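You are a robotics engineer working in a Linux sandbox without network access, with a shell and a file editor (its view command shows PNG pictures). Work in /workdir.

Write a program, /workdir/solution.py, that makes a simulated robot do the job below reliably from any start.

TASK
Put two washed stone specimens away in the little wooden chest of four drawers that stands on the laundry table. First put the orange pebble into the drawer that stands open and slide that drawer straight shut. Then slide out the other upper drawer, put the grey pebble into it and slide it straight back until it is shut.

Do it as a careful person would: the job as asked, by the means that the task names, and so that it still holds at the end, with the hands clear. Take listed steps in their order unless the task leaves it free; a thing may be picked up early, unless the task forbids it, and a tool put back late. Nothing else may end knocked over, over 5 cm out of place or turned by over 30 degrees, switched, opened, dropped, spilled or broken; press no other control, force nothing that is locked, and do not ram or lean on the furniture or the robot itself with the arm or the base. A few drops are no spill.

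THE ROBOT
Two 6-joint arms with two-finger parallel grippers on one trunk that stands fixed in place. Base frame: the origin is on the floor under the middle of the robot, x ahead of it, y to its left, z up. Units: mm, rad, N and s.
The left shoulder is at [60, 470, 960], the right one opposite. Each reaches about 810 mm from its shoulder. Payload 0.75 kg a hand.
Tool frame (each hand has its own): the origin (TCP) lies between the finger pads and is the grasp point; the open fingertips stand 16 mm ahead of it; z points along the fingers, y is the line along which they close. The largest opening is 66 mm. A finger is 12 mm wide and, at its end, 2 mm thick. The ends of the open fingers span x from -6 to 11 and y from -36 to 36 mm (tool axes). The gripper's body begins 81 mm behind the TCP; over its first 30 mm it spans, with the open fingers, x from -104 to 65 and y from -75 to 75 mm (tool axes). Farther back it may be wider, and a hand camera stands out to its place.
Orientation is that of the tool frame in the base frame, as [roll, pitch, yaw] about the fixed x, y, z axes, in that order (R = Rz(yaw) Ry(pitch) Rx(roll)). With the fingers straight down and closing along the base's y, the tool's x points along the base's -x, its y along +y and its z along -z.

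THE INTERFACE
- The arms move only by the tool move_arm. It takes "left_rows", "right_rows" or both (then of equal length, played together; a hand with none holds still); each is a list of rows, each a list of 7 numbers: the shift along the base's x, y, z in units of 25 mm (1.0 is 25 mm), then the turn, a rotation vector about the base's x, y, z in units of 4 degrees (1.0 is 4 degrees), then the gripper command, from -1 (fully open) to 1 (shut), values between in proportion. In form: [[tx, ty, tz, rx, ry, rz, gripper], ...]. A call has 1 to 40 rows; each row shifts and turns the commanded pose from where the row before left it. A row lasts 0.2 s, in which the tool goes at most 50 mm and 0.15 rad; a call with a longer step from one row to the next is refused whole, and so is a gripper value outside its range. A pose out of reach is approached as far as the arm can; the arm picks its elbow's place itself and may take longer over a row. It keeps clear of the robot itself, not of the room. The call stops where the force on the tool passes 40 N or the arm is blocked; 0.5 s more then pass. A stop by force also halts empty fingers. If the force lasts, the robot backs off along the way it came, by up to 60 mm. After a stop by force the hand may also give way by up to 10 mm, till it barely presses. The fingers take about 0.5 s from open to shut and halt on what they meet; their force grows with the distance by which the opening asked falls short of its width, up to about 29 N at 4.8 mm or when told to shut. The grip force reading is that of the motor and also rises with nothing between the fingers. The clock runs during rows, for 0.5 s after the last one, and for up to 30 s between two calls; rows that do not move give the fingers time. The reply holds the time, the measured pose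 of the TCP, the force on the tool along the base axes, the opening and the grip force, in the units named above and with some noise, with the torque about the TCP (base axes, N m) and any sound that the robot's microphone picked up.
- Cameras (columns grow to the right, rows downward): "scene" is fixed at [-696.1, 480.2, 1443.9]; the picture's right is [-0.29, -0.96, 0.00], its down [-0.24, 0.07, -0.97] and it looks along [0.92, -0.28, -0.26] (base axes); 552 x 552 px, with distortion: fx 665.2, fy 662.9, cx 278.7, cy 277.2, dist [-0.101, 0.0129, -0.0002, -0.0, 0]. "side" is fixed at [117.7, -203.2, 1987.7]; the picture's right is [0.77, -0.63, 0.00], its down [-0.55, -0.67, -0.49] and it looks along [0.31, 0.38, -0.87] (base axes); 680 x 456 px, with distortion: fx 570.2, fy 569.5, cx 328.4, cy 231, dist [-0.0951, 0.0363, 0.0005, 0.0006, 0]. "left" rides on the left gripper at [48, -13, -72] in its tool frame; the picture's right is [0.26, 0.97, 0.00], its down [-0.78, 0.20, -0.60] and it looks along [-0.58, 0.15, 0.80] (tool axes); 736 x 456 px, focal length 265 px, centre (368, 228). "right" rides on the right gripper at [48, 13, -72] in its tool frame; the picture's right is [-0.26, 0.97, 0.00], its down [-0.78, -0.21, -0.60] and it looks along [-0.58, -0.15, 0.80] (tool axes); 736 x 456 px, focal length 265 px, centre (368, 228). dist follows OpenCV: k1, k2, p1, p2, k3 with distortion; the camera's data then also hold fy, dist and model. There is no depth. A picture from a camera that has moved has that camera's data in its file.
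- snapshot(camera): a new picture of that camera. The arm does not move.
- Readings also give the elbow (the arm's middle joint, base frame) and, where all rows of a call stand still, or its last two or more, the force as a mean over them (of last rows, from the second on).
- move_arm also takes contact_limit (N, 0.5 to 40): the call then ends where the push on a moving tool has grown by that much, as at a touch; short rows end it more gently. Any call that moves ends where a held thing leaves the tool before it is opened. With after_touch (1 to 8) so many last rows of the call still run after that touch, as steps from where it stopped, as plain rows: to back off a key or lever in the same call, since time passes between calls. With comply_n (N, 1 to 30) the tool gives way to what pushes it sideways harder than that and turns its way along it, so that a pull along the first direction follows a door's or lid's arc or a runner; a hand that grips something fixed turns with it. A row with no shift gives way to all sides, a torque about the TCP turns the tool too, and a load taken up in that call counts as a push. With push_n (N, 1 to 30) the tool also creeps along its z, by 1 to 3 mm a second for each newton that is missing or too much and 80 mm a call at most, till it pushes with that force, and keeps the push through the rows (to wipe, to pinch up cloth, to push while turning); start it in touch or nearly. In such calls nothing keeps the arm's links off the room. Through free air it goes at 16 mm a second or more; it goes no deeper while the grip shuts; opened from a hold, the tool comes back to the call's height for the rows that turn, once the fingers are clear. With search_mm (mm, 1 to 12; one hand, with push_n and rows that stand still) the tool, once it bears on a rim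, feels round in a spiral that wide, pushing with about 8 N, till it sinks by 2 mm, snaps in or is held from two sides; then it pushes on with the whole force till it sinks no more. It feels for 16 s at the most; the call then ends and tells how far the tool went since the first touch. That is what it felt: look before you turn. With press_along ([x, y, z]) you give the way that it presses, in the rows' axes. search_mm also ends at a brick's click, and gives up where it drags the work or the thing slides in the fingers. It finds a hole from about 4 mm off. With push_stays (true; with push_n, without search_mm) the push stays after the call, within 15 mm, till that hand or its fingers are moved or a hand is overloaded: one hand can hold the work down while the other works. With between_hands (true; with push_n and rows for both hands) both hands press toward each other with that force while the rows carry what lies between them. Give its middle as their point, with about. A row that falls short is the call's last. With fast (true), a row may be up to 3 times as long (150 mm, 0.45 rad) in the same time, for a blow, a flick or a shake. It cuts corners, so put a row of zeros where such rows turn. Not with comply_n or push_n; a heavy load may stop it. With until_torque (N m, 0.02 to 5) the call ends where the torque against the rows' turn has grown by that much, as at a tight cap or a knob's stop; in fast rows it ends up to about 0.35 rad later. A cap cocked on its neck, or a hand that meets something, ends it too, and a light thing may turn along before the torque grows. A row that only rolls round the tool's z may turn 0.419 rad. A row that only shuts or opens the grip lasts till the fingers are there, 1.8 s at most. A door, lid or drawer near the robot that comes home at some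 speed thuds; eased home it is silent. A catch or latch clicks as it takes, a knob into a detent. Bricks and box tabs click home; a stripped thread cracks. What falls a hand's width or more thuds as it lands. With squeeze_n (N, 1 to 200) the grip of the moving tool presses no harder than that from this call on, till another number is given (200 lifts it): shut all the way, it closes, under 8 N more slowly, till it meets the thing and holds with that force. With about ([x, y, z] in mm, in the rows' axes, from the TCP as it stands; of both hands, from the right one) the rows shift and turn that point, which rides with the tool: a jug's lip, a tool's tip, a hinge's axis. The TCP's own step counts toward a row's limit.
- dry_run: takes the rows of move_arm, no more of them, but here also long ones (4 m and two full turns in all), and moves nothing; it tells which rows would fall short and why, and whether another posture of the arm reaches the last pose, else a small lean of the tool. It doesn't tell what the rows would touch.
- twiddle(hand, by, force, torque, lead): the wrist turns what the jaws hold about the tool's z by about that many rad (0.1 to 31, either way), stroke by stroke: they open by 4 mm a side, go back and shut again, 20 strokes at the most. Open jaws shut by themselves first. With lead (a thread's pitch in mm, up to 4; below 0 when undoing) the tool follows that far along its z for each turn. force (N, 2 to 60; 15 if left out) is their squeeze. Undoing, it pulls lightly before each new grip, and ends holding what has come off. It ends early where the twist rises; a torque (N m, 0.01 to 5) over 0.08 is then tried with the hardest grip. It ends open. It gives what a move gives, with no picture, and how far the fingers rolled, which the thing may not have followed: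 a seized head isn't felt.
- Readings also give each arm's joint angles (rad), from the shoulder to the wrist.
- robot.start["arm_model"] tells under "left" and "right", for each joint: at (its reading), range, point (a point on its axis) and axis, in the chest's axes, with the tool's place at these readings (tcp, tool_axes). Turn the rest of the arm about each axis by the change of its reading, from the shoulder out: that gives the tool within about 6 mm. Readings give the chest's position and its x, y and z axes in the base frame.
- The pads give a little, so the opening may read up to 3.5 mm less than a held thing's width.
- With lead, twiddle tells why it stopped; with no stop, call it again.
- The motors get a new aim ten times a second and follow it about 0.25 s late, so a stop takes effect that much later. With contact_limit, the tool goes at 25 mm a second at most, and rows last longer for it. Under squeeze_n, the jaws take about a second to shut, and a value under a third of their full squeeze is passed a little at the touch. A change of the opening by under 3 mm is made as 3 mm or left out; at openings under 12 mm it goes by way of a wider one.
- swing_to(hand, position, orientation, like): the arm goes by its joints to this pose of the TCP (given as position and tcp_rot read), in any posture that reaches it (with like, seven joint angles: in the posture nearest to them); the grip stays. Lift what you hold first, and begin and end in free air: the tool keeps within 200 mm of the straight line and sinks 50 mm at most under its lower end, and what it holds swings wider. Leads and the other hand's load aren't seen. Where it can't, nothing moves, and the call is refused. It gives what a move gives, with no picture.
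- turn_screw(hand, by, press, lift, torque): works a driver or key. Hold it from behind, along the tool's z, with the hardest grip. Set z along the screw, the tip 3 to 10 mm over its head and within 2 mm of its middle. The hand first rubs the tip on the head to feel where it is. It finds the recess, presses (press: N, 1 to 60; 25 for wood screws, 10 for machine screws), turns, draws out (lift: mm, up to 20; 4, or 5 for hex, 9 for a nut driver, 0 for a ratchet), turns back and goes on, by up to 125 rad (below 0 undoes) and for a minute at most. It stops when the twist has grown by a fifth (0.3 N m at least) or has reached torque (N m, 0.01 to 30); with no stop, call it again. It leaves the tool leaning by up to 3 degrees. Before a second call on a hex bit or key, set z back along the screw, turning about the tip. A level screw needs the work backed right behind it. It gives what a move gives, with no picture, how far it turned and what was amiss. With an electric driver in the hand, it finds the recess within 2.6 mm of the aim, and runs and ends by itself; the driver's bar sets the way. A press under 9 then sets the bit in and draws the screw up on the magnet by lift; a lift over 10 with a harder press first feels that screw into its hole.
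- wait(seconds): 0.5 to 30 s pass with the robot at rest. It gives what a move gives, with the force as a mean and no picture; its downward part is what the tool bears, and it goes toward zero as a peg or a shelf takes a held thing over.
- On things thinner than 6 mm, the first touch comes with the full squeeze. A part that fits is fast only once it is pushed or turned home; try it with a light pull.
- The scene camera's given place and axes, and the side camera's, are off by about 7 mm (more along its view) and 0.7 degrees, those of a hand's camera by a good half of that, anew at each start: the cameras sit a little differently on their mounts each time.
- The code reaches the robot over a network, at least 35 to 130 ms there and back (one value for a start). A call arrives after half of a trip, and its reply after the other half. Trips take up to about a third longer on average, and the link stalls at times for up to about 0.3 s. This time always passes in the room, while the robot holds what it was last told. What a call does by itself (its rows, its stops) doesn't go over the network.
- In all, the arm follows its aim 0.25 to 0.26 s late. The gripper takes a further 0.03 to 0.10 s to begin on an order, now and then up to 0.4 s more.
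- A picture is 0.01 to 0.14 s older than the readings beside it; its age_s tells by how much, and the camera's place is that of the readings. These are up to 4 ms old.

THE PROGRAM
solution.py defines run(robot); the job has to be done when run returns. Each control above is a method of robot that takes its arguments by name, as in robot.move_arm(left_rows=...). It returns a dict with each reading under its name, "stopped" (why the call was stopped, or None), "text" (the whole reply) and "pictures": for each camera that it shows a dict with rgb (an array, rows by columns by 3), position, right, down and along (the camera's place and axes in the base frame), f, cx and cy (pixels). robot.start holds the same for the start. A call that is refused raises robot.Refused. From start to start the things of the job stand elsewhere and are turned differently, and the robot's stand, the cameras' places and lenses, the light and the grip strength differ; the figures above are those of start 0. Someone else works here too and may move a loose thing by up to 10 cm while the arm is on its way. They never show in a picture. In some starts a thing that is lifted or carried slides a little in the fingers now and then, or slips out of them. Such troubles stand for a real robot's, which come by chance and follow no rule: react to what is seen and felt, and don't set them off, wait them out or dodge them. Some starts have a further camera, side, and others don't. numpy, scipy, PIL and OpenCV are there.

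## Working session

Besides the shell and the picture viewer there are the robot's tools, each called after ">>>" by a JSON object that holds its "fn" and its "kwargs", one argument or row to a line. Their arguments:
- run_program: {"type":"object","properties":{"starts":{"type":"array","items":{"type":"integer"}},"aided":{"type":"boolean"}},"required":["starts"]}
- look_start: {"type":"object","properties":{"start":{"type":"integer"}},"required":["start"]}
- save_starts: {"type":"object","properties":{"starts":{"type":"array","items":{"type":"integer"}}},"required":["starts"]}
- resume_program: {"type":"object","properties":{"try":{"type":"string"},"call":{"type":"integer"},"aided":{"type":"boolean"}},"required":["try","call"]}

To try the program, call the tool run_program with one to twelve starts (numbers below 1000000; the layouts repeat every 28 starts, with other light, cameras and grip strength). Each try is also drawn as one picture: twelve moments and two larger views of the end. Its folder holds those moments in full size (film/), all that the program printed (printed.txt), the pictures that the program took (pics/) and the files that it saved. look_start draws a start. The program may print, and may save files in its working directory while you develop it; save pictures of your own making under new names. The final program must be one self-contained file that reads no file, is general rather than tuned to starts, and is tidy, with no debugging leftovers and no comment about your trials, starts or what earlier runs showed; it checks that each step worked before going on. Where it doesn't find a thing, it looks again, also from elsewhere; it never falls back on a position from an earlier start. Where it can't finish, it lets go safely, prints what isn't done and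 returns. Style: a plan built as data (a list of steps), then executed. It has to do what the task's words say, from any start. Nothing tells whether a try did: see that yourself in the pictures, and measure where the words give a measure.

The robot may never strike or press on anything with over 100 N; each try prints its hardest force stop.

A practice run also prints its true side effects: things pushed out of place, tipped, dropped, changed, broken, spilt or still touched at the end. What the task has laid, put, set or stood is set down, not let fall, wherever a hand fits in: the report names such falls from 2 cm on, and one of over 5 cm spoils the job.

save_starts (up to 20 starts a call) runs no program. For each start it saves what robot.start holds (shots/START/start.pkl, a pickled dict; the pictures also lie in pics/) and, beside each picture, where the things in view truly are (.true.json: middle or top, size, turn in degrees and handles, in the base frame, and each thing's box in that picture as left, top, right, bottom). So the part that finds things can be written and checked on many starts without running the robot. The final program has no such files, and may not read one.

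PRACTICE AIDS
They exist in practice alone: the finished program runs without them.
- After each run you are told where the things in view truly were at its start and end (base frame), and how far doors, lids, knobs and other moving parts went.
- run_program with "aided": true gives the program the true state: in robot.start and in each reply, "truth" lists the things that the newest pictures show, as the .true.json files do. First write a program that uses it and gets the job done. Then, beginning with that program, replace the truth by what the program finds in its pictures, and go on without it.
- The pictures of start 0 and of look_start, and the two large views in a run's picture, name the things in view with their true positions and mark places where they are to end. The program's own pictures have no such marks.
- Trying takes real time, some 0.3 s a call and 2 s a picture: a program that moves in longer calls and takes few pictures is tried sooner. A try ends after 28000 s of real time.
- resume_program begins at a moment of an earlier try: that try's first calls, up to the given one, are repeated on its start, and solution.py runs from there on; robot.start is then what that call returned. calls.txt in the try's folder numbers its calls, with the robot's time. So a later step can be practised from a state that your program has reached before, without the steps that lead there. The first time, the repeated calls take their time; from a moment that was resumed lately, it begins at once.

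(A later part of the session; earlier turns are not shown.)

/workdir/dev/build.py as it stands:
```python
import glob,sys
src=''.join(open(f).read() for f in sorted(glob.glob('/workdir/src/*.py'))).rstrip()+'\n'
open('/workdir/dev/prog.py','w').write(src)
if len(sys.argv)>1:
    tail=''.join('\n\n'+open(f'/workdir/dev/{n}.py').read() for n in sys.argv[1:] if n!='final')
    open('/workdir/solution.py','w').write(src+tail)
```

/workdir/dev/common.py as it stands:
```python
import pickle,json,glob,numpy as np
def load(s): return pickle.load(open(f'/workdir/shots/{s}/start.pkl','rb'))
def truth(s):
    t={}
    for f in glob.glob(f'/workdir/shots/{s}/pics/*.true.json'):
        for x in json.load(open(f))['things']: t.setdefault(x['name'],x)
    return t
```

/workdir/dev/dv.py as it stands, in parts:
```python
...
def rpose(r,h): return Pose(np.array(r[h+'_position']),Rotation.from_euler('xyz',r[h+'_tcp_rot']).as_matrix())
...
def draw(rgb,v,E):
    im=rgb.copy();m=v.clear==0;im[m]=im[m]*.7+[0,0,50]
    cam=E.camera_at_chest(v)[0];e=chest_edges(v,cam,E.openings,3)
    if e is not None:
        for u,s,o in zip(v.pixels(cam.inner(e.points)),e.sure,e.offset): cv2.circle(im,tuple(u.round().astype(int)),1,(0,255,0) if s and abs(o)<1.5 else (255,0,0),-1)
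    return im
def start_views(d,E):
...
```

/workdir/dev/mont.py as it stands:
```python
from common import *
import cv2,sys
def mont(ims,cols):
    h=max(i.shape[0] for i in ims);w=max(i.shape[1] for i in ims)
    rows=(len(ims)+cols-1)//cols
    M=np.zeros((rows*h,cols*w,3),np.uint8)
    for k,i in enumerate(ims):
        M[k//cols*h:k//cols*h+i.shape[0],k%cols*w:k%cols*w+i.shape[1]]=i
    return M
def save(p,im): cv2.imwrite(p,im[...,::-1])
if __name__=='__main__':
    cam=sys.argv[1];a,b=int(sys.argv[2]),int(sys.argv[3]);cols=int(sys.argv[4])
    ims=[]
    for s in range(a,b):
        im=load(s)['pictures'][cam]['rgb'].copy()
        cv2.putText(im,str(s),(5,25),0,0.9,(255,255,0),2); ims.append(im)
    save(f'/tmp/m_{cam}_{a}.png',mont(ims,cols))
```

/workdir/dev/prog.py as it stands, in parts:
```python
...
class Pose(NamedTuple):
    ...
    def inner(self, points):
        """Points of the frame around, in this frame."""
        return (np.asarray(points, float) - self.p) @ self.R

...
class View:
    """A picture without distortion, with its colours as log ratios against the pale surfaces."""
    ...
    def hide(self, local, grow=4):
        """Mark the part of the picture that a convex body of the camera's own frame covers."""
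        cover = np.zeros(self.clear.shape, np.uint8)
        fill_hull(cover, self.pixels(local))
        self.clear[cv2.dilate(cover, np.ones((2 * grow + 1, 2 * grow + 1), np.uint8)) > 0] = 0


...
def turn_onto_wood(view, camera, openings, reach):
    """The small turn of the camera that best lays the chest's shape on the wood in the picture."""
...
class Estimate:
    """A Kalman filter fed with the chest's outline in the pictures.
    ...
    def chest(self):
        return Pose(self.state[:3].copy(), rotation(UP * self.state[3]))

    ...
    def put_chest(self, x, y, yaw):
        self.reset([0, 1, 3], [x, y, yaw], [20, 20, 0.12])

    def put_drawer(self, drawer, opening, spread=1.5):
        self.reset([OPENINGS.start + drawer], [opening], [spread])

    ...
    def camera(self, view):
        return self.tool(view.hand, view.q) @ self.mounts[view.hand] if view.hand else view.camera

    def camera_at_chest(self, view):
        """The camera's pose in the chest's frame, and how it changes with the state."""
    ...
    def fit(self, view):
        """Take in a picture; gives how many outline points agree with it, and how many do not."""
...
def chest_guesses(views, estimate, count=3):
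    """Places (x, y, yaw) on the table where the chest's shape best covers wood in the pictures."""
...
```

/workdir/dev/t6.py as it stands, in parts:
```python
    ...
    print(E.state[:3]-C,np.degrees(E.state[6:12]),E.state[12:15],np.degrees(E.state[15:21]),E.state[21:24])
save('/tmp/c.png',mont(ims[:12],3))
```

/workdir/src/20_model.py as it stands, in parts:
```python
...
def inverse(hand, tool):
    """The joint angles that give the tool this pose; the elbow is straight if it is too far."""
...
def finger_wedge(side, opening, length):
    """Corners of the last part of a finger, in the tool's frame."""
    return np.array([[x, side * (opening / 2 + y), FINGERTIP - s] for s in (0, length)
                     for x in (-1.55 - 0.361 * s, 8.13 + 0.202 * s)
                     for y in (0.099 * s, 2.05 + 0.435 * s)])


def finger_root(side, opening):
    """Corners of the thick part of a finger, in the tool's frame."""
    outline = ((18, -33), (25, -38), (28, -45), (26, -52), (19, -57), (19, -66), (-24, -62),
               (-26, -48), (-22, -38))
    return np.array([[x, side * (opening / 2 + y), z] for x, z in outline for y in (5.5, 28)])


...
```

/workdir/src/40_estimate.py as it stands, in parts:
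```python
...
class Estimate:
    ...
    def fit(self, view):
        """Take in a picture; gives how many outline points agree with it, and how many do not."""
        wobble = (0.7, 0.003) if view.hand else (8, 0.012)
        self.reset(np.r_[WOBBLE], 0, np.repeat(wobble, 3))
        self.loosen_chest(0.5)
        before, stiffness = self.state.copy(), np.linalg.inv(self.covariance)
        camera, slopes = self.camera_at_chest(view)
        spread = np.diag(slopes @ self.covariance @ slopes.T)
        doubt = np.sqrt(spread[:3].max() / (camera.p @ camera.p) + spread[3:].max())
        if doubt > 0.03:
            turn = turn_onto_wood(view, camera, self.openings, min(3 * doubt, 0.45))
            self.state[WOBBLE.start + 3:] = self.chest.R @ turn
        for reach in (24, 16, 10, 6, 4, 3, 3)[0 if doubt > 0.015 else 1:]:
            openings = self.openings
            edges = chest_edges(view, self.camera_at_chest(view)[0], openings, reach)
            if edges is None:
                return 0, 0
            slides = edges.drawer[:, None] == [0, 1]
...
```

>>> {"fn": "run_program", "kwargs": {
  "starts": [0,29,9],
  "aided": true
}}

```text
start 0: the program crashed; ended at 86 s after 70 calls; force stops 0; side effects: none; picture: runs/007_start0/film.png
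truly, at the start (base frame, mm): agate pebble middle [370.0, 155.0, 910.0], turned 155.0 degrees; upper right drawer of the little chest top [553.0, 66.0, 980.0], turned -90.0 degrees; little chest upper right drawer middle [552.0, 66.0, 1001.0], slid to 55.0 (shut 0.0, open 55.0); little chest upper left drawer middle [607.0, 173.0, 1001.0], slid to 0.0 (shut 0.0, open 55.0); granite pebble middle [395.0, 313.0, 915.0], turned -36.0 degrees; upper left drawer of the little chest top [608.0, 173.0, 980.0], turned -90.0 degrees; spray bottle trigger middle [350.0, -403.0, 1125.0], turned to -0.0 degrees (shut 0.0, open 20.0); spray bottle middle [350.0, -440.0, 1035.0], turned -90.0 degrees; iron heat dial middle [650.0, -315.0, 979.0], turned to 0.0 degrees (shut 0.0, open 270.0); fuse box cover middle [330.0, 634.0, 1357.0], turned to -0.0 degrees (shut 0.0, open 100.0); iron middle [650.0, -300.0, 976.0], turned -90.0 degrees; little chest middle [613.0, 120.0, 975.0], turned -90.0 degrees; fuse box main breaker middle [214.0, 650.0, 1381.0], turned to 28.0 degrees (shut -28.0, open 28.0); fuse box sockets breaker middle [258.0, 655.0, 1379.0], turned to 28.0 degrees (shut -28.0, open 28.0)
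truly, at the end (base frame, mm): agate pebble middle [370.0, 155.0, 910.0], turned 155.0 degrees; upper right drawer of the little chest top [568.0, 72.0, 980.0], turned -86.0 degrees; little chest upper right drawer middle [568.0, 72.0, 1001.0], slid to 0.0 (shut 0.0, open 55.0); little chest upper left drawer middle [559.0, 179.0, 1001.0], slid to 1.3 (shut 0.0, open 55.0); granite pebble middle [395.0, 313.0, 915.0], turned -36.0 degrees; upper left drawer of the little chest top [560.0, 179.0, 980.0], turned -86.0 degrees; spray bottle trigger middle [350.0, -403.0, 1125.0], turned to -0.0 degrees (shut 0.0, open 20.0); little chest middle [569.0, 126.0, 975.0], turned -86.0 degrees; little chest lower left drawer middle [560.0, 179.0, 933.0], slid to 0.0 (shut 0.0, open 55.0); spray bottle middle [350.0, -440.0, 1035.0], turned -90.0 degrees; little chest lower right drawer middle [568.0, 72.0, 933.0], slid to 0.0 (shut 0.0, open 55.0); mussel shell middle [489.0, -28.0, 910.0], turned -90.0 degrees; laundry table left drawer middle [416.0, 332.0, 798.0], slid to 0.0 (shut 0.0, open 270.0); iron heat dial middle [650.0, -315.0, 979.0], turned to 0.0 degrees (shut 0.0, open 270.0); iron middle [650.0, -300.0, 976.0], turned -90.0 degrees
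truly, parts that move: little chest upper right drawer slides from 0 (shut) to 55 (open) mm: 55 at the start, -0 to 55 on the way, 0 at the end; little chest upper left drawer slides from 0 (shut) to 55 (open) mm: 0 at the start, 0 to 1.3 on the way, 1.3 at the end; spray bottle trigger turns from 0 (shut) to 20 (open) degrees: -0 at the start, -0 to -0 on the way, -0 at the end; iron heat dial turns from 0 (shut) to 270 (open) degrees: 0 at the start, 0 to 0 on the way, 0 at the end; fuse box cover turns from 0 (shut) to 100 (open) degrees: -0 at the start, -0 to -0 on the way, -0 at the end; fuse box main breaker turns from -28 (shut) to 28 (open) degrees: 28 at the start, 28 to 28 on the way, 28 at the end; fuse box sockets breaker turns from -28 (shut) to 28 (open) degrees: 28 at the start, 28 to 28 on the way, 28 at the end; little chest lower left drawer slides from 0 (shut) to 55 (open) mm: 0 at the start, 0 to 0 on the way, 0 at the end
-89.0
 slid None [ 3.7  4.4 -0.2] 11.2
 [(0.0, [562.0, 174.0, 1011.0]), (15.1, [548.0, 67.0, 1011.0])] -89.0
 slid None [ 3.8  4.8 -0.2] 11.2
 [(0.0, [564.0, 175.0, 1011.0]), (-0.0, [567.0, 68.0, 1011.0])] -88.0
after (131, 171) [ 5.7653e+02  1.0940e+02  8.9840e+02  3.0000e-02  0.0000e+00 -3.0000e-02]
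  travel None [-0.9  0.6  1.1]
after2 (84, 148) [ 5.7707e+02  1.0932e+02  8.9849e+02  3.0000e-02 -0.0000e+00 -2.8000e-01]
after [(0.0, [565.0, 174.0, 1011.0]), (-0.0, [569.0, 67.0, 1011.0])] -88.0
  travel None [-2.3 -0.7 -2.4]
pre (94, 135) [ 5.7693e+02  1.0886e+02  8.9881e+02  2.0000e-02 -1.0000e-02 -4.0000e-02]
 settle 0.7316161617505771
pre2 (63, 154) [ 5.7699e+02  1.0862e+02  8.9880e+02  2.0000e-02 -1.0000e-02 -2.1000e-01]
 settle 0.9498842765096848
before [(0.0, [565.0, 174.0, 1011.0]), (-0.0, [569.0, 67.0, 1011.0])] -88.0
 width 11.2
gripped (67, 159) [ 5.7699e+02  1.0856e+02  8.9882e+02  2.0000e-02 -1.0000e-02 -3.2000e-01]
gripped [(-0.0, [565.0, 174.0, 1011.0]), (0.0, [569.0, 67.0, 1011.0])] -88.0
 slid None [-2.5 -2.2  0.3] 11.2
 [(0.3, [549.0, 175.0, 1011.0]), (0.0, [555.0, 68.0, 1011.0])] -87.0
 slid None [-0.5 -3.8  0.5] 11.2
 [(1.0, [528.0, 176.0, 1011.0]), (0.0, [536.0, 69.0, 1011.0])] -86.0
 slid None [-2.2 -3.5  0.2] 11.2
 [(1.2, [512.0, 176.0, 1011.0]), (0.0, [520.0, 69.0, 1011.0])] -86.0
after (5, 248) [ 5.7670e+02  1.0953e+02  8.9884e+02  2.0000e-02  5.5250e+01 -3.3000e-01]
  travel None [0.9 0.4 0.6]
after2 (12, 191) [ 5.7669e+02  1.0950e+02  8.9882e+02  2.0000e-02  5.5240e+01 -3.3000e-01]
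after [(1.3, [512.0, 176.0, 1011.0]), (0.0, [520.0, 69.0, 1011.0])] -86.0
  travel None [-0.2 -0.5 -1.5]
  travel None [-0.8 -1.8 -1. ]
top0 (4, 175) [ 5.7594e+02  1.0928e+02  8.9879e+02  2.0000e-02  5.5080e+01 -3.0000e-01]
  travel None [ 0.1 -1.4 -0.2]
top1 (7, 203) [ 5.7575e+02  1.0899e+02  8.9877e+02  2.0000e-02  5.6060e+01 -3.6000e-01]
  travel None [ 1.3  2.6 -0. ]
top2 (0, 175) [ 5.7575e+02  1.0899e+02  8.9877e+02  2.0000e-02  5.6050e+01 -3.6000e-01]
Traceback (most recent call last):
  File "solution.py", line 854, in run
    pickle.dump((E.mounts,nom,LOG),open('log.pkl','wb'))
    ~~~~~~~~~~~^^^^^^^^^^^^^^^^^^^^^^^^^^^^^^^^^^^^^^^^^
_pickle.PicklingError: Can't pickle <class '<run_path>.Pose'>: import of module '<run_path>' failed

start 29: the program crashed; ended at 89 s after 74 calls; force stops 0; side effects: none; picture: runs/007_start29/film.png
truly, at the start (base frame, mm): agate pebble middle [369.0, 18.0, 910.0], turned -86.0 degrees; upper right drawer of the little chest top [553.0, 16.0, 980.0], turned -90.0 degrees; little chest upper right drawer middle [552.0, 16.0, 1001.0], slid to 55.0 (shut 0.0, open 55.0); little chest upper left drawer middle [607.0, 123.0, 1001.0], slid to 0.0 (shut 0.0, open 55.0); granite pebble middle [358.0, 186.0, 915.0], turned -103.0 degrees; upper left drawer of the little chest top [608.0, 123.0, 980.0], turned -90.0 degrees; spray bottle trigger middle [350.0, -453.0, 1125.0], turned to -0.0 degrees (shut 0.0, open 20.0); spray bottle middle [350.0, -490.0, 1035.0], turned -90.0 degrees; fuse box cover middle [330.0, 584.0, 1357.0], turned to -0.0 degrees (shut 0.0, open 100.0); fuse box sockets breaker middle [258.0, 605.0, 1379.0], turned to 28.0 degrees (shut -28.0, open 28.0); fuse box lights breaker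 middle [240.0, 605.0, 1379.0], turned to 28.0 degrees (shut -28.0, open 28.0); fuse box main breaker middle [214.0, 600.0, 1381.0], turned to 28.0 degrees (shut -28.0, open 28.0); fuse box oven breaker middle [420.0, 605.0, 1379.0], turned to 28.0 degrees (shut -28.0, open 28.0); iron heat dial middle [650.0, -365.0, 979.0], turned to 0.0 degrees (shut 0.0, open 270.0); laundry table left drawer middle [416.0, 282.0, 798.0], slid to 0.0 (shut 0.0, open 270.0); iron middle [650.0, -350.0, 976.0], turned -90.0 degrees
truly, at the end (base frame, mm): agate pebble middle [369.0, 18.0, 910.0], turned -86.0 degrees; little chest upper right drawer middle [570.0, 25.0, 1001.0], slid to 0.0 (shut 0.0, open 55.0); little chest upper left drawer middle [564.0, 132.0, 1001.0], slid to 2.5 (shut 0.0, open 55.0); granite pebble middle [358.0, 186.0, 915.0], turned -103.0 degrees; spray bottle trigger middle [350.0, -453.0, 1125.0], turned to -0.0 degrees (shut 0.0, open 20.0); little chest middle [573.0, 79.0, 975.0], turned -88.0 degrees; little chest lower left drawer middle [566.0, 132.0, 933.0], slid to 0.0 (shut 0.0, open 55.0); spray bottle middle [350.0, -490.0, 1035.0], turned -90.0 degrees; little chest lower right drawer middle [570.0, 25.0, 933.0], slid to 0.0 (shut 0.0, open 55.0); mussel shell middle [489.0, -146.0, 910.0], turned -90.0 degrees; laundry table left drawer middle [416.0, 282.0, 798.0], slid to 0.0 (shut 0.0, open 270.0); iron heat dial middle [650.0, -365.0, 979.0], turned to 0.0 degrees (shut 0.0, open 270.0); iron middle [650.0, -350.0, 976.0], turned -90.0 degrees
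truly, parts that move: little chest upper right drawer slides from 0 (shut) to 55 (open) mm: 55 at the start, -0 to 55 on the way, 0 at the end; little chest upper left drawer slides from 0 (shut) to 55 (open) mm: 0 at the start, 0 to 2.5 on the way, 2.5 at the end; spray bottle trigger turns from 0 (shut) to 20 (open) degrees: -0 at the start, -0 to -0 on the way, -0 at the end; fuse box cover turns from 0 (shut) to 100 (open) degrees: -0 at the start, -0 to -0 on the way, -0 at the end; fuse box sockets breaker turns from -28 (shut) to 28 (open) degrees: 28 at the start, 28 to 28 on the way, 28 at the end; fuse box lights breaker turns from -28 (shut) to 28 (open) degrees: 28 at the start, 28 to 28 on the way, 28 at the end; fuse box main breaker turns from -28 (shut) to 28 (open) degrees: 28 at the start, 28 to 28 on the way, 28 at the end; fuse box oven breaker turns from -28 (shut) to 28 (open) degrees: 28 at the start, 28 to 28 on the way, 28 at the end
0]), (32.9, [529.0, 20.0, 1011.0])] -90.0
 slid None [ 3.1  4.2 -0.1] 10.7
 [(0.0, [563.0, 126.0, 1011.0]), (15.3, [548.0, 19.0, 1011.0])] -90.0
 slid None [ 2.4  2.9 -0.2] 10.7
 [(0.0, [566.0, 128.0, 1011.0]), (-0.0, [568.0, 21.0, 1011.0])] -89.0
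after (80, 184) [5.7651e+02 6.2310e+01 8.9822e+02 1.0000e-02 0.0000e+00 4.5000e-01]
  travel None [-1.  -1.5 -2.1]
after2 (90, 137) [ 5.7748e+02  6.2050e+01  8.9825e+02  1.0000e-02 -0.0000e+00  5.0000e-01]
after [(0.0, [567.0, 125.0, 1011.0]), (-0.0, [571.0, 18.0, 1011.0])] -88.0
  travel None [-1.8 -3.4  0.8]
pre (21, 173) [ 5.7775e+02  6.2200e+01  8.9825e+02  2.0000e-02 -0.0000e+00  6.8000e-01]
 settle 0.9501081368474964
pre2 (4, 172) [ 5.7781e+02  6.2020e+01  8.9824e+02  2.0000e-02 -0.0000e+00  7.0000e-01]
 settle 1.6635923803571881
before [(-0.0, [567.0, 125.0, 1011.0]), (0.0, [571.0, 18.0, 1011.0])] -88.0
 width 11.1
gripped (22, 105) [ 5.7813e+02  6.1970e+01  8.9825e+02  1.0000e-02 -0.0000e+00 -0.0000e+00]
gripped [(0.0, [567.0, 127.0, 1011.0]), (0.0, [570.0, 20.0, 1011.0])] -88.0
 slid None [-3.1 -1.8 -1.7] 11.1
 [(0.9, [552.0, 129.0, 1011.0]), (0.0, [557.0, 22.0, 1011.0])] -88.0
 slid None [-3.8 -2.2 -1.8] 11.1
 [(1.6, [534.0, 129.0, 1011.0]), (0.0, [540.0, 23.0, 1011.0])] -88.0
 slid None [-3.9 -3.2 -1.9] 11.1
 [(2.5, [516.0, 130.0, 1011.0]), (0.0, [523.0, 23.0, 1011.0])] -88.0
after (0, 217) [5.7824e+02 6.1590e+01 8.9826e+02 1.0000e-02 5.4890e+01 0.0000e+00]
  travel None [-0.1 -0.9  0. ]
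after2 (12, 157) [5.7854e+02 6.1740e+01 8.9833e+02 1.0000e-02 5.4900e+01 1.0000e-02]
after [(2.5, [516.0, 130.0, 1011.0]), (0.0, [523.0, 23.0, 1011.0])] -88.0
  travel None [-1.6 -3.1 -0.8]
  travel None [-0.6 -0.6 -0. ]
top0 (0, 126) [5.7854e+02 6.1740e+01 8.9833e+02 1.0000e-02 5.4900e+01 1.0000e-02]
  travel None [-0.   0.9 -0.9]
top1 (4, 199) [5.7978e+02 6.2030e+01 8.9835e+02 1.0000e-02 5.3770e+01 6.0000e-02]
  travel None [ 0.5  1.3 -0.3]
top2 (0, 164) [5.7978e+02 6.2030e+01 8.9835e+02 1.0000e-02 5.3770e+01 6.0000e-02]
Traceback (most recent call last):
  File "solution.py", line 854, in run
    pickle.dump((E.mounts,nom,LOG),open('log.pkl','wb'))
    ~~~~~~~~~~~^^^^^^^^^^^^^^^^^^^^^^^^^^^^^^^^^^^^^^^^^
_pickle.PicklingError: Can't pickle <class '<run_path>.Pose'>: import of module '<run_path>' failed

start 9: the program crashed; ended at 87 s after 70 calls; force stops 0; side effects: none; picture: runs/007_start9/film.png
truly, at the start (base frame, mm): agate pebble middle [395.0, 56.0, 910.0], turned 160.0 degrees; upper right drawer of the little chest top [603.0, 66.0, 980.0], turned -90.0 degrees; little chest upper right drawer middle [602.0, 66.0, 1001.0], slid to 55.0 (shut 0.0, open 55.0); little chest upper left drawer middle [657.0, 173.0, 1001.0], slid to 0.0 (shut 0.0, open 55.0); granite pebble middle [436.0, 220.0, 915.0], turned 58.0 degrees; upper left drawer of the little chest top [658.0, 173.0, 980.0], turned -90.0 degrees; spray bottle trigger middle [400.0, -403.0, 1125.0], turned to -0.0 degrees (shut 0.0, open 20.0); spray bottle middle [400.0, -440.0, 1035.0], turned -90.0 degrees; laundry table left drawer middle [466.0, 332.0, 798.0], slid to 0.0 (shut 0.0, open 270.0)
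truly, at the end (base frame, mm): agate pebble middle [395.0, 56.0, 910.0], turned 160.0 degrees; upper right drawer of the little chest top [607.0, 72.0, 980.0], turned -88.0 degrees; little chest upper right drawer middle [606.0, 72.0, 1001.0], slid to 2.8 (shut 0.0, open 55.0); little chest upper left drawer middle [605.0, 179.0, 1001.0], slid to 0.5 (shut 0.0, open 55.0); granite pebble middle [436.0, 220.0, 915.0], turned 58.0 degrees; upper left drawer of the little chest top [606.0, 179.0, 980.0], turned -88.0 degrees; spray bottle trigger middle [400.0, -403.0, 1125.0], turned to -0.0 degrees (shut 0.0, open 20.0); little chest middle [613.0, 126.0, 975.0], turned -88.0 degrees; little chest lower left drawer middle [606.0, 179.0, 933.0], slid to 0.0 (shut 0.0, open 55.0); spray bottle middle [400.0, -440.0, 1035.0], turned -90.0 degrees; little chest lower right drawer middle [609.0, 72.0, 933.0], slid to 0.0 (shut 0.0, open 55.0); mussel shell middle [539.0, -74.0, 910.0], turned -90.0 degrees; laundry table left drawer middle [466.0, 332.0, 798.0], slid to 0.0 (shut 0.0, open 270.0)
truly, parts that move: little chest upper right drawer slides from 0 (shut) to 55 (open) mm: 55 at the start, 2.8 to 55 on the way, 2.8 at the end; little chest upper left drawer slides from 0 (shut) to 55 (open) mm: 0 at the start, 0 to 0.5 on the way, 0.5 at the end; spray bottle trigger turns from 0 (shut) to 20 (open) degrees: -0 at the start, -0 to -0 on the way, -0 at the end; laundry table left drawer slides from 0 (shut) to 270 (open) mm: 0 at the start, 0 to 0 on the way, 0 at the end; little chest lower left drawer slides from 0 (shut) to 55 (open) mm: 0 at the start, 0 to 0 on the way, 0 at the end; little chest lower right drawer slides from 0 (shut) to 55 (open) mm: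 0 at the start, 0 to 0 on the way, 0 at the end; laundry table right drawer slides from 0 (shut) to 270 (open) mm: 0 at the start, 0 to 0 on the way, 0 at the end; iron heat dial turns from 0 (shut) to 270 (open) degrees: 0 at the start, 0 to 0 on the way, 0 at the end
9, [555.0, 66.0, 1011.0])] -90.0
 slid None [ 2.4  0.3 -0.1] 11.1
 [(0.0, [610.0, 173.0, 1011.0]), (39.4, [571.0, 65.0, 1011.0])] -90.0
 slid None [ 3.1  0.2 -0.2] 11.1
 [(0.0, [610.0, 173.0, 1011.0]), (21.3, [589.0, 65.0, 1011.0])] -90.0
 slid None [ 3.7 -0.1 -0.4] 11.1
 [(0.0, [610.0, 173.0, 1011.0]), (2.9, [608.0, 66.0, 1011.0])] -90.0
after (231, 66) [ 6.2576e+02  1.2244e+02  9.0126e+02  0.0000e+00 -3.0000e-02 -6.0000e-02]
  travel None [ 0.2 -1.6 -2.2]
after2 (201, 20) [ 6.2584e+02  1.2216e+02  9.0133e+02  0.0000e+00 -3.0000e-02  1.7400e+00]
after [(0.0, [610.0, 173.0, 1011.0]), (2.8, [608.0, 66.0, 1011.0])] -90.0
  travel None [ 0.8 -0.1  0.4]
pre (206, 32) [ 6.2544e+02  1.2202e+02  9.0148e+02  1.0000e-02 -3.0000e-02  2.0700e+00]
 settle 0.6366382304245822
pre2 (200, 29) [ 6.2518e+02  1.2194e+02  9.0147e+02  1.0000e-02 -3.0000e-02  2.2900e+00]
 settle 0.49939107607306704
before [(0.0, [610.0, 173.0, 1011.0]), (2.8, [608.0, 66.0, 1011.0])] -90.0
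 width 11.1
gripped (185, 46) [ 6.2501e+02  1.2185e+02  9.0137e+02  1.0000e-02 -3.0000e-02  2.2600e+00]
gripped [(0.0, [610.0, 172.0, 1011.0]), (2.8, [608.0, 65.0, 1011.0])] -89.0
 slid None [-1.6 -2.1  0.4] 11.1
 [(0.2, [594.0, 175.0, 1011.0]), (2.8, [593.0, 68.0, 1011.0])] -89.0
 slid None [-1.1 -3.7  1. ] 11.1
 [(0.3, [575.0, 176.0, 1011.0]), (2.8, [575.0, 69.0, 1011.0])] -88.0
 slid None [-2.7 -5.2  0.7] 11.1
 [(0.5, [558.0, 178.0, 1011.0]), (2.8, [559.0, 71.0, 1011.0])] -88.0
after (3, 235) [6.2479e+02 1.2190e+02 9.0133e+02 1.0000e-02 5.5270e+01 2.2600e+00]
  travel None [ 0.8  0.3 -0.4]
after2 (11, 190) [625.31 122.96 901.25   0.    55.28   2.26]
after [(0.5, [558.0, 178.0, 1011.0]), (2.8, [559.0, 71.0, 1011.0])] -88.0
  travel None [ 0.9 -1.8 -2.6]
  travel None [ 2.3 -0.4  0.7]
top0 (10, 203) [625.35 123.41 901.28  -0.    54.95   2.26]
  travel None [0.7 0.3 3.6]
top1 (22, 188) [625.13 123.91 901.44   0.    54.85   2.26]
  travel None [0.4 1.1 0.4]
top2 (33, 143) [624.88 124.59 901.49  -0.    54.94   2.26]
Traceback (most recent call last):
  File "solution.py", line 854, in run
    pickle.dump((E.mounts,nom,LOG),open('log.pkl','wb'))
    ~~~~~~~~~~~^^^^^^^^^^^^^^^^^^^^^^^^^^^^^^^^^^^^^^^^^
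_pickle.PicklingError: Can't pickle <class '<run_path>.Pose'>: import of module '<run_path>' failed
```

```bash
cd /workdir
head -24 runs/007_start0/printed.txt | cut -c1-150; head -14 runs/007_start9/printed.txt | cut -c1-150; ls runs/007_start0/pics | tr '\n' ' ' | cut -c1-600; sed -n 1,12p runs/007_start0/calls.txt
```

```text
align [ 0.     0.1    0.1   -0.    -0.002  0.   ] [ 1.467e+00 -2.180e+00 -5.645e+00  1.600e-02  1.100e-02 -1.000e-03]
  travel None [-0.1  0.2  2.8]
cal0 (205, 14) [ 5.7560e+02  1.1966e+02  9.0017e+02  4.0000e-02 -0.0000e+00  5.5080e+01]
  travel None [-0.4  0.4  2.5]
cal1 (32, 226) [5.7758e+02 1.2008e+02 8.9937e+02 5.0000e-02 0.0000e+00 5.5210e+01]
  travel None [-0.3 -0.1 -0.6]
cal2 (248, 25) [ 5.7749e+02  1.1853e+02  8.9884e+02  6.0000e-02 -0.0000e+00  5.5400e+01]
  travel None [-0.2  0.1 -1.1]
pre (54, 141) [ 5.7828e+02  1.1607e+02  8.9807e+02  5.0000e-02 -0.0000e+00  5.5460e+01]
 settle 0.8534009447788188
pre2 (38, 202) [ 5.7810e+02  1.1620e+02  8.9823e+02  5.0000e-02 -0.0000e+00  5.5430e+01]
 settle 0.7641850363831496
before [(0.0, [560.0, 173.0, 1011.0]), (45.4, [515.0, 66.0, 1011.0])] -90.0
 width 11.5
gripped (58, 202) [ 5.7803e+02  1.1555e+02  8.9834e+02  4.0000e-02 -0.0000e+00  5.5460e+01]
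gripped [(0.0, [561.0, 176.0, 1011.0]), (45.2, [515.0, 70.0, 1011.0])] -91.0
 slid None [ 3.4  3.9 -0.4] 11.2
 [(0.0, [562.0, 175.0, 1011.0]), (33.5, [529.0, 67.0, 1011.0])] -89.0
 slid None [ 3.7  4.4 -0.2] 11.2
 [(0.0, [562.0, 174.0, 1011.0]), (15.1, [548.0, 67.0, 1011.0])] -89.0
 slid None [ 3.8  4.8 -0.2] 11.2
 [(0.0, [564.0, 175.0, 1011.0]), (-0.0, [567.0, 68.0, 1011.0])] -88.0
after (131, 171) [ 5.7653e+02  1.0940e+02  8.9840e+02  3.0000e-02  0.0000e+00 -3.0000e-02]
  travel None [-0.9  0.6  1.1]
align [ 0.  -0.1  0.   0.   0.   0. ] [ 4.96e-01 -3.67e-01 -4.31e+00  0.00e+00  1.70e-02 -1.00e-03]
  travel None [-0.8  0.5  1.5]
cal0 (195, 6) [ 6.2622e+02  1.2102e+02  9.0105e+02 -1.0000e-02 -1.0000e-02  5.5260e+01]
  travel None [-0.3 -0.4  4.1]
cal1 (237, 22) [ 6.2524e+02  1.2215e+02  9.0094e+02 -0.0000e+00 -1.0000e-02  5.4910e+01]
  travel None [-1.1 -1.6  1.4]
cal2 (271, 3) [ 6.2537e+02  1.2250e+02  9.0121e+02 -0.0000e+00 -2.0000e-02  5.4890e+01]
  travel None [-0.5  0.2  0.4]
pre (165, 26) [ 6.2545e+02  1.2250e+02  9.0123e+02 -0.0000e+00 -2.0000e-02  5.4890e+01]
 settle 0.35925898477823864
pre2 (186, 40) [ 6.2554e+02  1.2261e+02  9.0130e+02 -0.0000e+00 -1.0000e-02  5.4900e+01]
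 settle 0.3514157954209856
before [(0.0, [610.0, 173.0, 1011.0]), (55.0, [555.0, 66.0, 1011.0])] -90.0
 width 11.1
000_left.json 000_left.png 000_right.json 000_right.png 000_scene.json 000_scene.png 000_side.json 000_side.png 004_left.json 004_left.png 006_left.json 006_left.png 009_left.json 009_left.png 013_left.json 013_left.png 019_left.json 019_left.png 023_side.json 023_side.png 026_left.json 026_left.png 027_side.json 027_side.png 029_side.json 029_side.png 031_side.json 031_side.png 034_side.json 034_side.png 037_left.json 037_left.png 040_left.json 040_left.png 041_side.json 041_side.png 044_left.json 044_left.png 050_left.json 050_left.png 054_side.json 054_side.png 056_left.json 056_left.png 05
1 1.2 s swing_to
2 5.0 s move_arm
3 5.1 s snapshot
4 9.0 s move_arm
5 9.1 s snapshot
6 13.0 s move_arm
7 13.1 s snapshot
8 14.1 s move_arm
9 18.6 s move_arm
10 18.6 s snapshot
11 20.7 s move_arm
12 21.9 s move_arm
```

View /workdir/runs/007_start0/film.png

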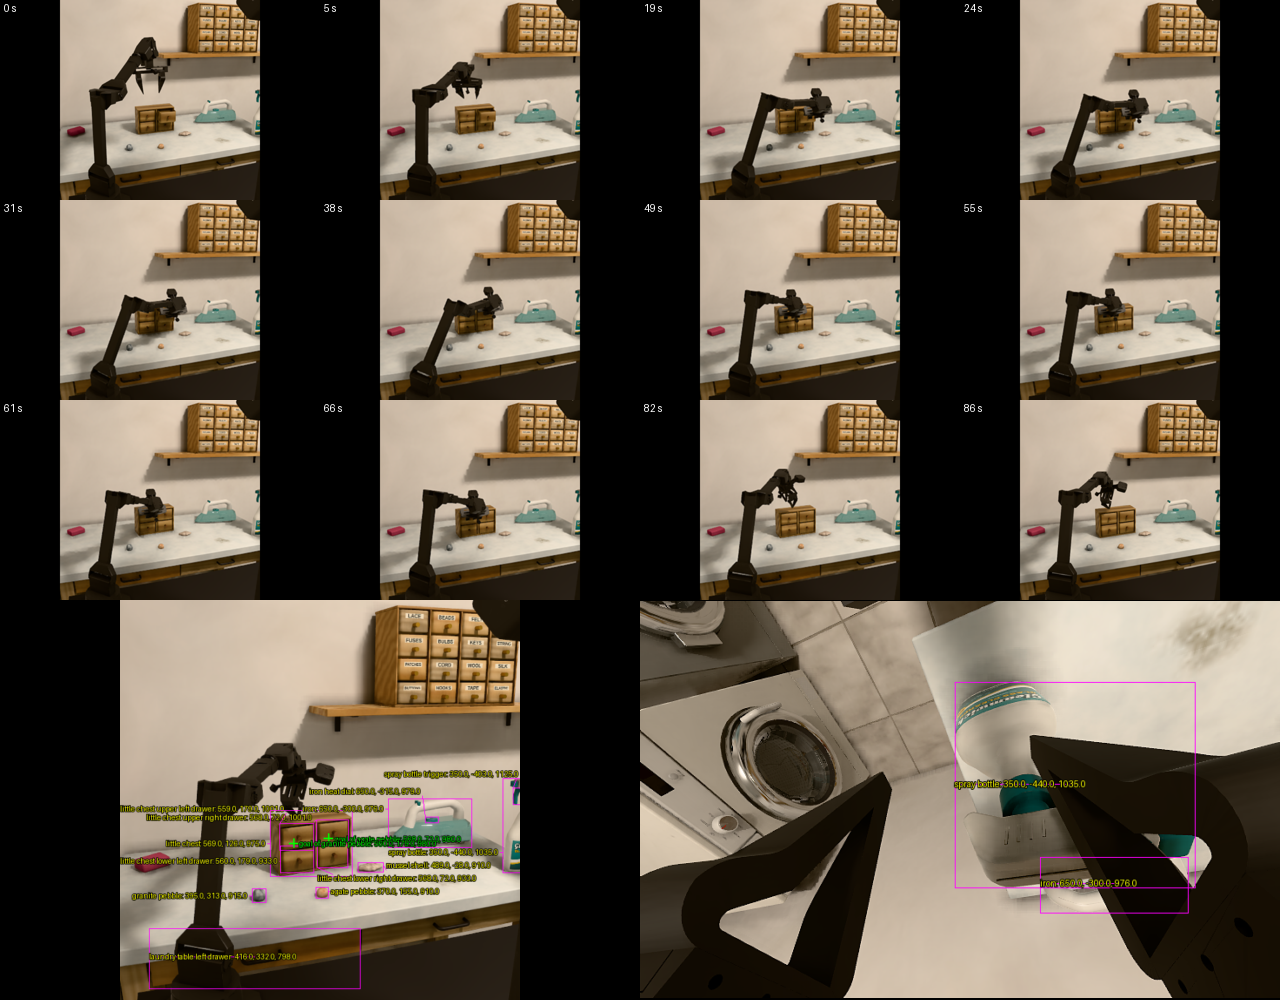

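```bash
cd /workdir; cat > /tmp/a.py <<'E'
import sys; sys.path.insert(0,'dev')
from dv import *
import json
from PIL import Image
def pic(run,n):
    d=json.load(open(f'runs/{run}/pics/{n}.json'));d['rgb']=np.array(Image.open(f'runs/{run}/pics/{n}.png').convert('RGB'));return d
ims=[]
for s,names in((0,['004','006','009']),(29,['004','007','010'])):
    import glob
    names=[f.split('/')[-1][:3] for f in sorted(glob.glob(f'runs/007_start{s}/pics/*_left.png'))][1:4]
    d=load(s);E=Estimate();V=start_views(d,E);E.put_chest(*chest_guesses(list(V.values()),E)[0]);E.put_drawer(1,55);h='left';nom=rpose(d,h).inverse()@V[h].camera
    for n in names:
        P=pic(f'007_start{s}',n+'_left');v=View(P);v.hand=h;v.q=inverse(h,v.camera@nom.inverse())
        for sd in(1,-1): v.hide(E.mounts[h].inner(finger_wedge(sd,66,56)));v.hide(E.mounts[h].inner(finger_root(sd,66)))
        E.state[24:]=0;a=draw(P['rgb'],v,E);print(E.fit(v));ims+=[a,draw(P['rgb'],v,E),(np.dstack([v.wood]*3)*255).astype(np.uint8)]
save('/tmp/c.png',cv2.resize(mont(ims,3),None,fx=.6,fy=.6,interpolation=cv2.INTER_AREA))
E
python3 /tmp/a.py
```

```text
(205, 14)
(36, 221)
(249, 24)
(189, 22)
(40, 213)
(252, 17)
```

View /tmp/c.png

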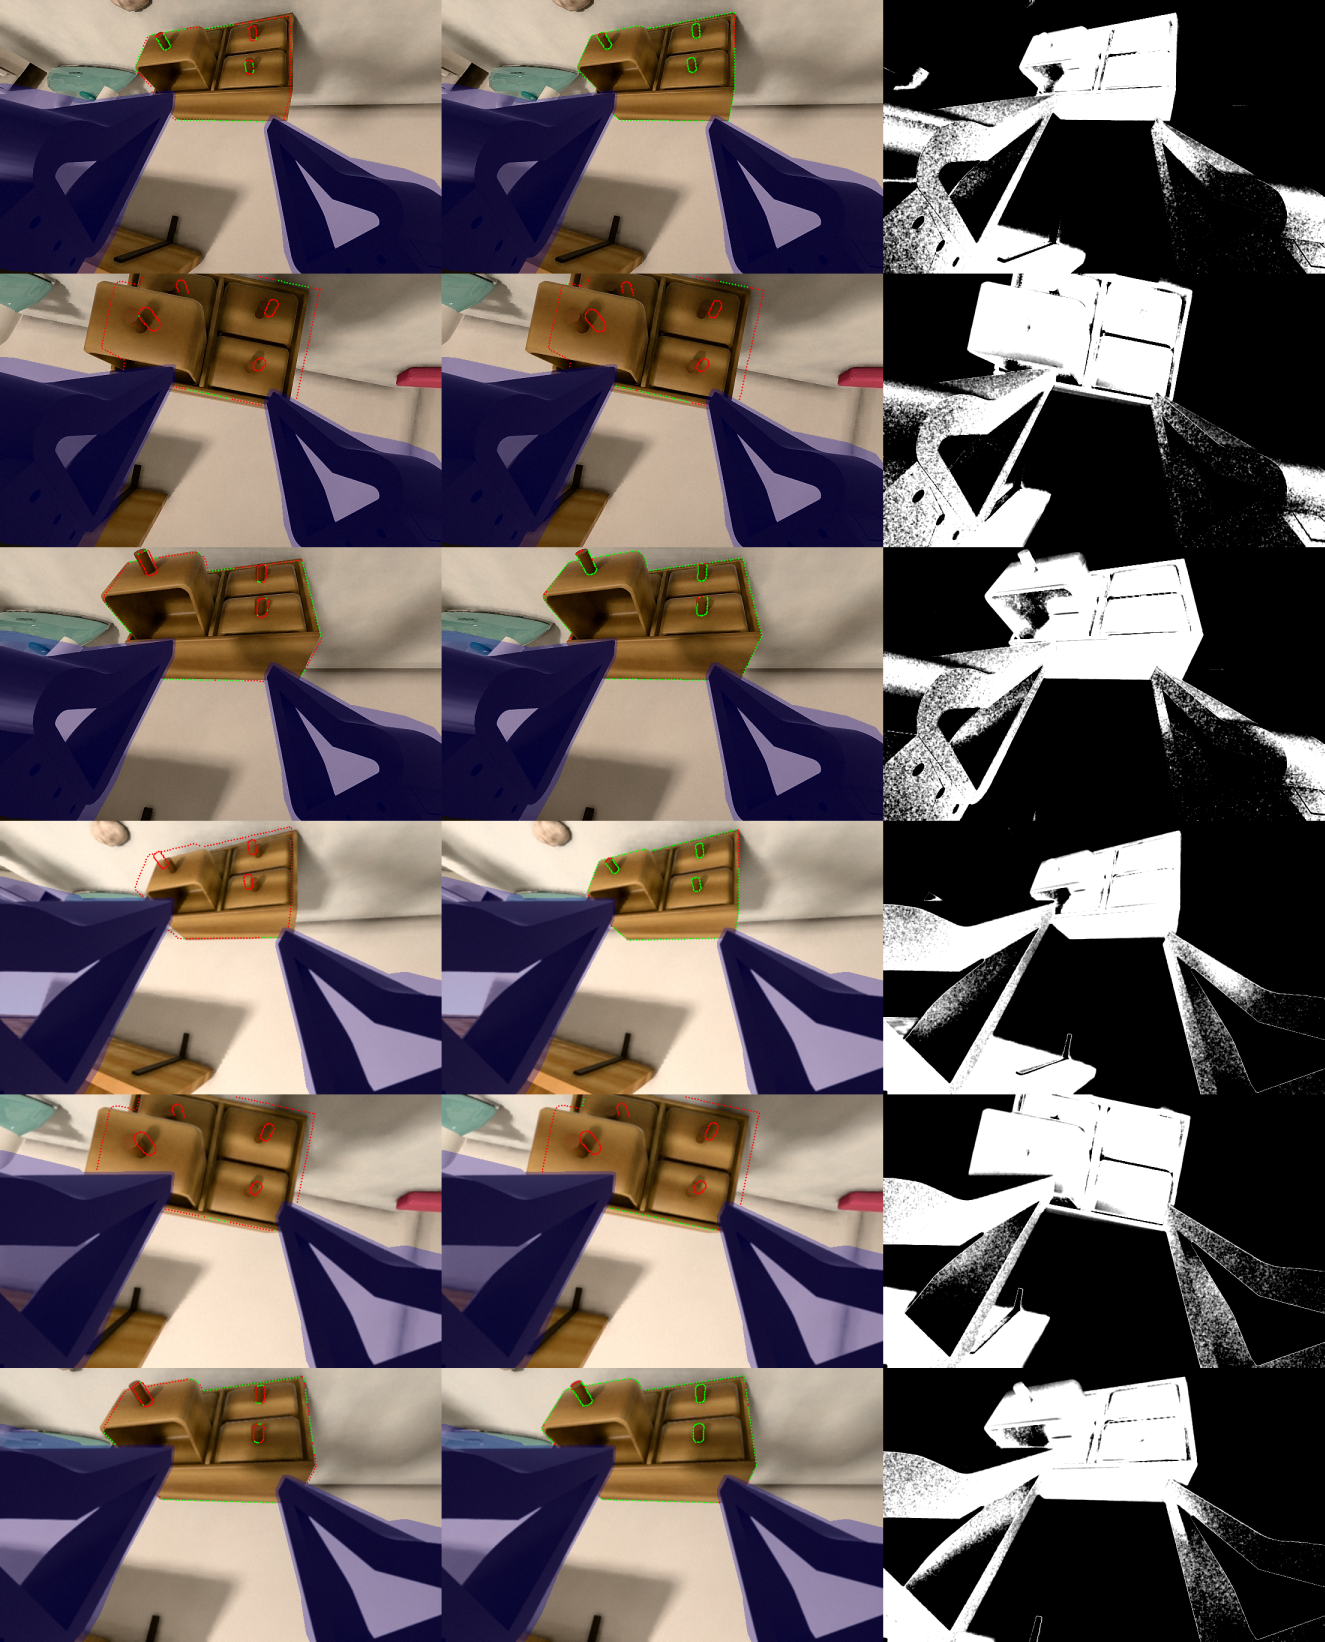

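```bash
cd /workdir; cat >> /tmp/a.py <<'E'
s=0;d=load(s);E=Estimate();V=start_views(d,E);E.put_chest(*chest_guesses(list(V.values()),E)[0]);E.put_drawer(1,55);nom=rpose(d,h).inverse()@V[h].camera
np.set_printoptions(precision=3)
for n in ('004','006'):
    P=pic(f'007_start{s}',n+'_left');v=View(P);v.hand=h;v.q=inverse(h,v.camera@nom.inverse())
    for sd in(1,-1): v.hide(E.mounts[h].inner(finger_wedge(sd,66,56)));v.hide(E.mounts[h].inner(finger_root(sd,66)))
    E.state[24:]=0;cam,sl=E.camera_at_chest(v);print('q',v.q,'sd',np.sqrt(np.diag(sl@E.covariance@sl.T)),turn_onto_wood(v,cam,E.openings,.2))
    E.fit(v);print(E.state[:15],np.sqrt(np.diag(E.covariance))[:15])
E
python3 /tmp/a.py | tail -8
```

```text
(249, 24)
(189, 22)
(40, 213)
(252, 17)
q [ 0.656  0.153  1.178 -0.117  1.228  0.198] sd [24.535 32.54   9.439  1.002  1.001  1.008] [-0.01   0.001 -0.01 ]
[575.715 119.608 900.156   0.045  -0.002  55.075  -0.003   0.     -0.      0.018  -0.003   0.005   0.171   0.096  -0.156] [ 8.649 11.641  3.469  0.036  0.099  0.66   0.021  0.011  0.012  0.021  0.013  0.037  3.934  3.947  3.469]
q [ 0.907  0.161  1.608 -0.913  0.833  1.23 ] sd [3.084 1.893 1.461 0.016 0.012 0.019] [0.029 0.013 0.059]
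[578.229 120.407 899.224   0.057   0.001  55.196   0.      0.004   0.002   0.008  -0.009   0.021   0.073   0.064   0.776] [ 8.099 10.955  3.179  0.025  0.099  0.633  0.02   0.009  0.011  0.007  0.006  0.015  3.933  3.944  3.179]
```

```bash
cd /workdir; sed -i 's/        if doubt > 0.03:/        if doubt > 0.01:/' src/40_estimate.py; python3 dev/build.py; cat > /tmp/b.py <<'E'
import sys; sys.path.insert(0,'dev')
from dv import *
import json,glob
from PIL import Image
def pic(run,n):
    d=json.load(open(f'runs/{run}/pics/{n}.json'));d['rgb']=np.array(Image.open(f'runs/{run}/pics/{n}.png').convert('RGB'));return d
np.set_printoptions(precision=2)
for s in (0,29,9):
    names=[f.split('/')[-1][:3] for f in sorted(glob.glob(f'runs/007_start{s}/pics/*_left.png'))][1:6]
    d=load(s);E=Estimate();V=start_views(d,E);E.put_chest(*chest_guesses(list(V.values()),E)[0]);E.put_drawer(1,55);h='left';nom=rpose(d,h).inverse()@V[h].camera
    for i,n in enumerate(names):
        P=pic(f'007_start{s}',n+'_left');v=View(P);v.hand=h;v.q=inverse(h,v.camera@nom.inverse());w=66 if i<3 else 34
        for sd in(1,-1): v.hide(E.mounts[h].inner(finger_wedge(sd,w,56)));v.hide(E.mounts[h].inner(finger_root(sd,w)))
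        r=E.fit(v);print(s,r,round(E.surprise,1),v.q,E.state[:3],np.degrees(E.state[[3,6,7,8,9,10,11]]),E.state[24:27],np.degrees(E.state[27:]))
E
python3 /tmp/b.py
```

```text
0 (205, 14) 0.3 [ 0.66  0.15  1.18 -0.12  1.23  0.2 ] [575.71 119.61 900.16] [ 2.56 -0.15  0.01 -0.02  1.04 -0.18  0.27] [ 0.01  0.   -0.  ] [-0.  0. -0.]
0 (242, 26) 5.7 [ 0.91  0.16  1.61 -0.91  0.83  1.23] [569.49 114.39 901.27] [-0.23 -0.9  -0.35 -0.05  3.42  0.01 -3.59] [ 0.37  0.03 -0.11] [ 0.03  0.03 -0.03]
0 (253, 19) 0.5 [ 0.65  0.57  0.57 -0.14  1.57  0.27] [568.97 114.7  901.19] [-0.23 -0.86 -0.44  0.08  3.39  0.03 -3.48] [-0.12 -0.01  0.13] [-0.01  0.02  0.01]
0 (168, 32) 0.5 [ 1.09  0.44  1.31 -1.    1.12  1.47] [569.03 114.91 901.2 ] [-0.3  -0.88 -0.44  0.07  3.4   0.01 -3.57] [ 0.11 -0.13 -0.17] [ 0.05 -0.04 -0.04]
0 (198, 52) 0.6 [ 1.03  0.51  1.25 -1.    1.07  1.44] [569.13 114.83 901.26] [-0.34 -0.9  -0.39  0.01  3.42  0.   -3.61] [ 0.12 -0.05 -0.41] [-0.01  0.01 -0.01]
29 (189, 22) 0.3 [ 0.75  0.18  1.13 -0.13  1.23  0.23] [573.1   67.99 899.91] [ 0.88  0.42 -0.11 -0.07  0.24 -0.18 -0.34] [-0.01 -0.    0.  ] [-0. -0. -0.]
29 (209, 53) 2.8 [ 0.98  0.26  1.5  -0.9   0.9   1.27] [569.26  62.96 900.23] [-0.79 -0.1  -0.25 -0.04  1.98 -0.33 -2.72] [ 0.14  0.05 -0.03] [-0.02  0.05 -0.  ]
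29 (260, 10) 0.4 [ 0.74  0.46  0.81 -0.17  1.37  0.33] [569.43  63.19 900.26] [-0.84 -0.14 -0.24 -0.03  1.96 -0.39 -2.74] [ 0.16 -0.11 -0.14] [-0.01 -0.03  0.01]
29 (152, 49) 0.2 [ 1.09  0.48  1.28 -0.97  0.97  1.68] [569.86  62.8  900.1 ] [-0.86 -0.15 -0.15 -0.09  1.99 -0.42 -2.77] [-0.12  0.04 -0.13] [0.01 0.02 0.01]
29 (180, 66) 0.2 [ 1.03  0.54  1.21 -0.96  0.92  1.63] [570.    62.75 900.08] [-0.91 -0.16 -0.13 -0.12  2.01 -0.44 -2.81] [-0.03 -0.05 -0.07] [-0.01  0.05  0.01]
9 (195, 6) 2.3 [ 0.62  0.24  1.06 -0.1   1.25  0.18] [626.22 121.02 901.05] [-0.35  0.55 -0.15 -0.12 -2.32 -1.07 -0.72] [-0.02  0.   -0.03] [-0.   -0.02 -0.  ]
9 (238, 21) 1.6 [ 0.8   0.27  1.46 -0.78  0.81  1.11] [625.24 122.15 900.94] [-0.03  0.6  -0.14 -0.09 -2.45 -0.99 -0.38] [ 0.3  -0.23 -0.18] [-0.    0.04 -0.07]
9 (271, 3) 0.5 [ 0.6   0.61  0.57 -0.1   1.46  0.26] [625.37 122.51 901.21] [-0.09  0.61 -0.21 -0.08 -2.48 -0.96 -0.38] [-0.2  -0.09  0.05] [ 0.01 -0.04  0.01]
9 (165, 26) 0.3 [ 0.97  0.46  1.28 -0.9   1.01  1.36] [625.45 122.5  901.23] [-0.13  0.61 -0.18 -0.11 -2.47 -0.98 -0.4 ] [ 0.06 -0.14 -0.16] [-0.02 -0.   -0.03]
9 (186, 40) 1.0 [ 0.91  0.54  1.19 -0.89  0.97  1.32] [625.54 122.61 901.3 ] [-0.23  0.61 -0.13 -0.17 -2.48 -0.99 -0.43] [ 0.08 -0.28 -0.41] [-0.   -0.02 -0.03]
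```

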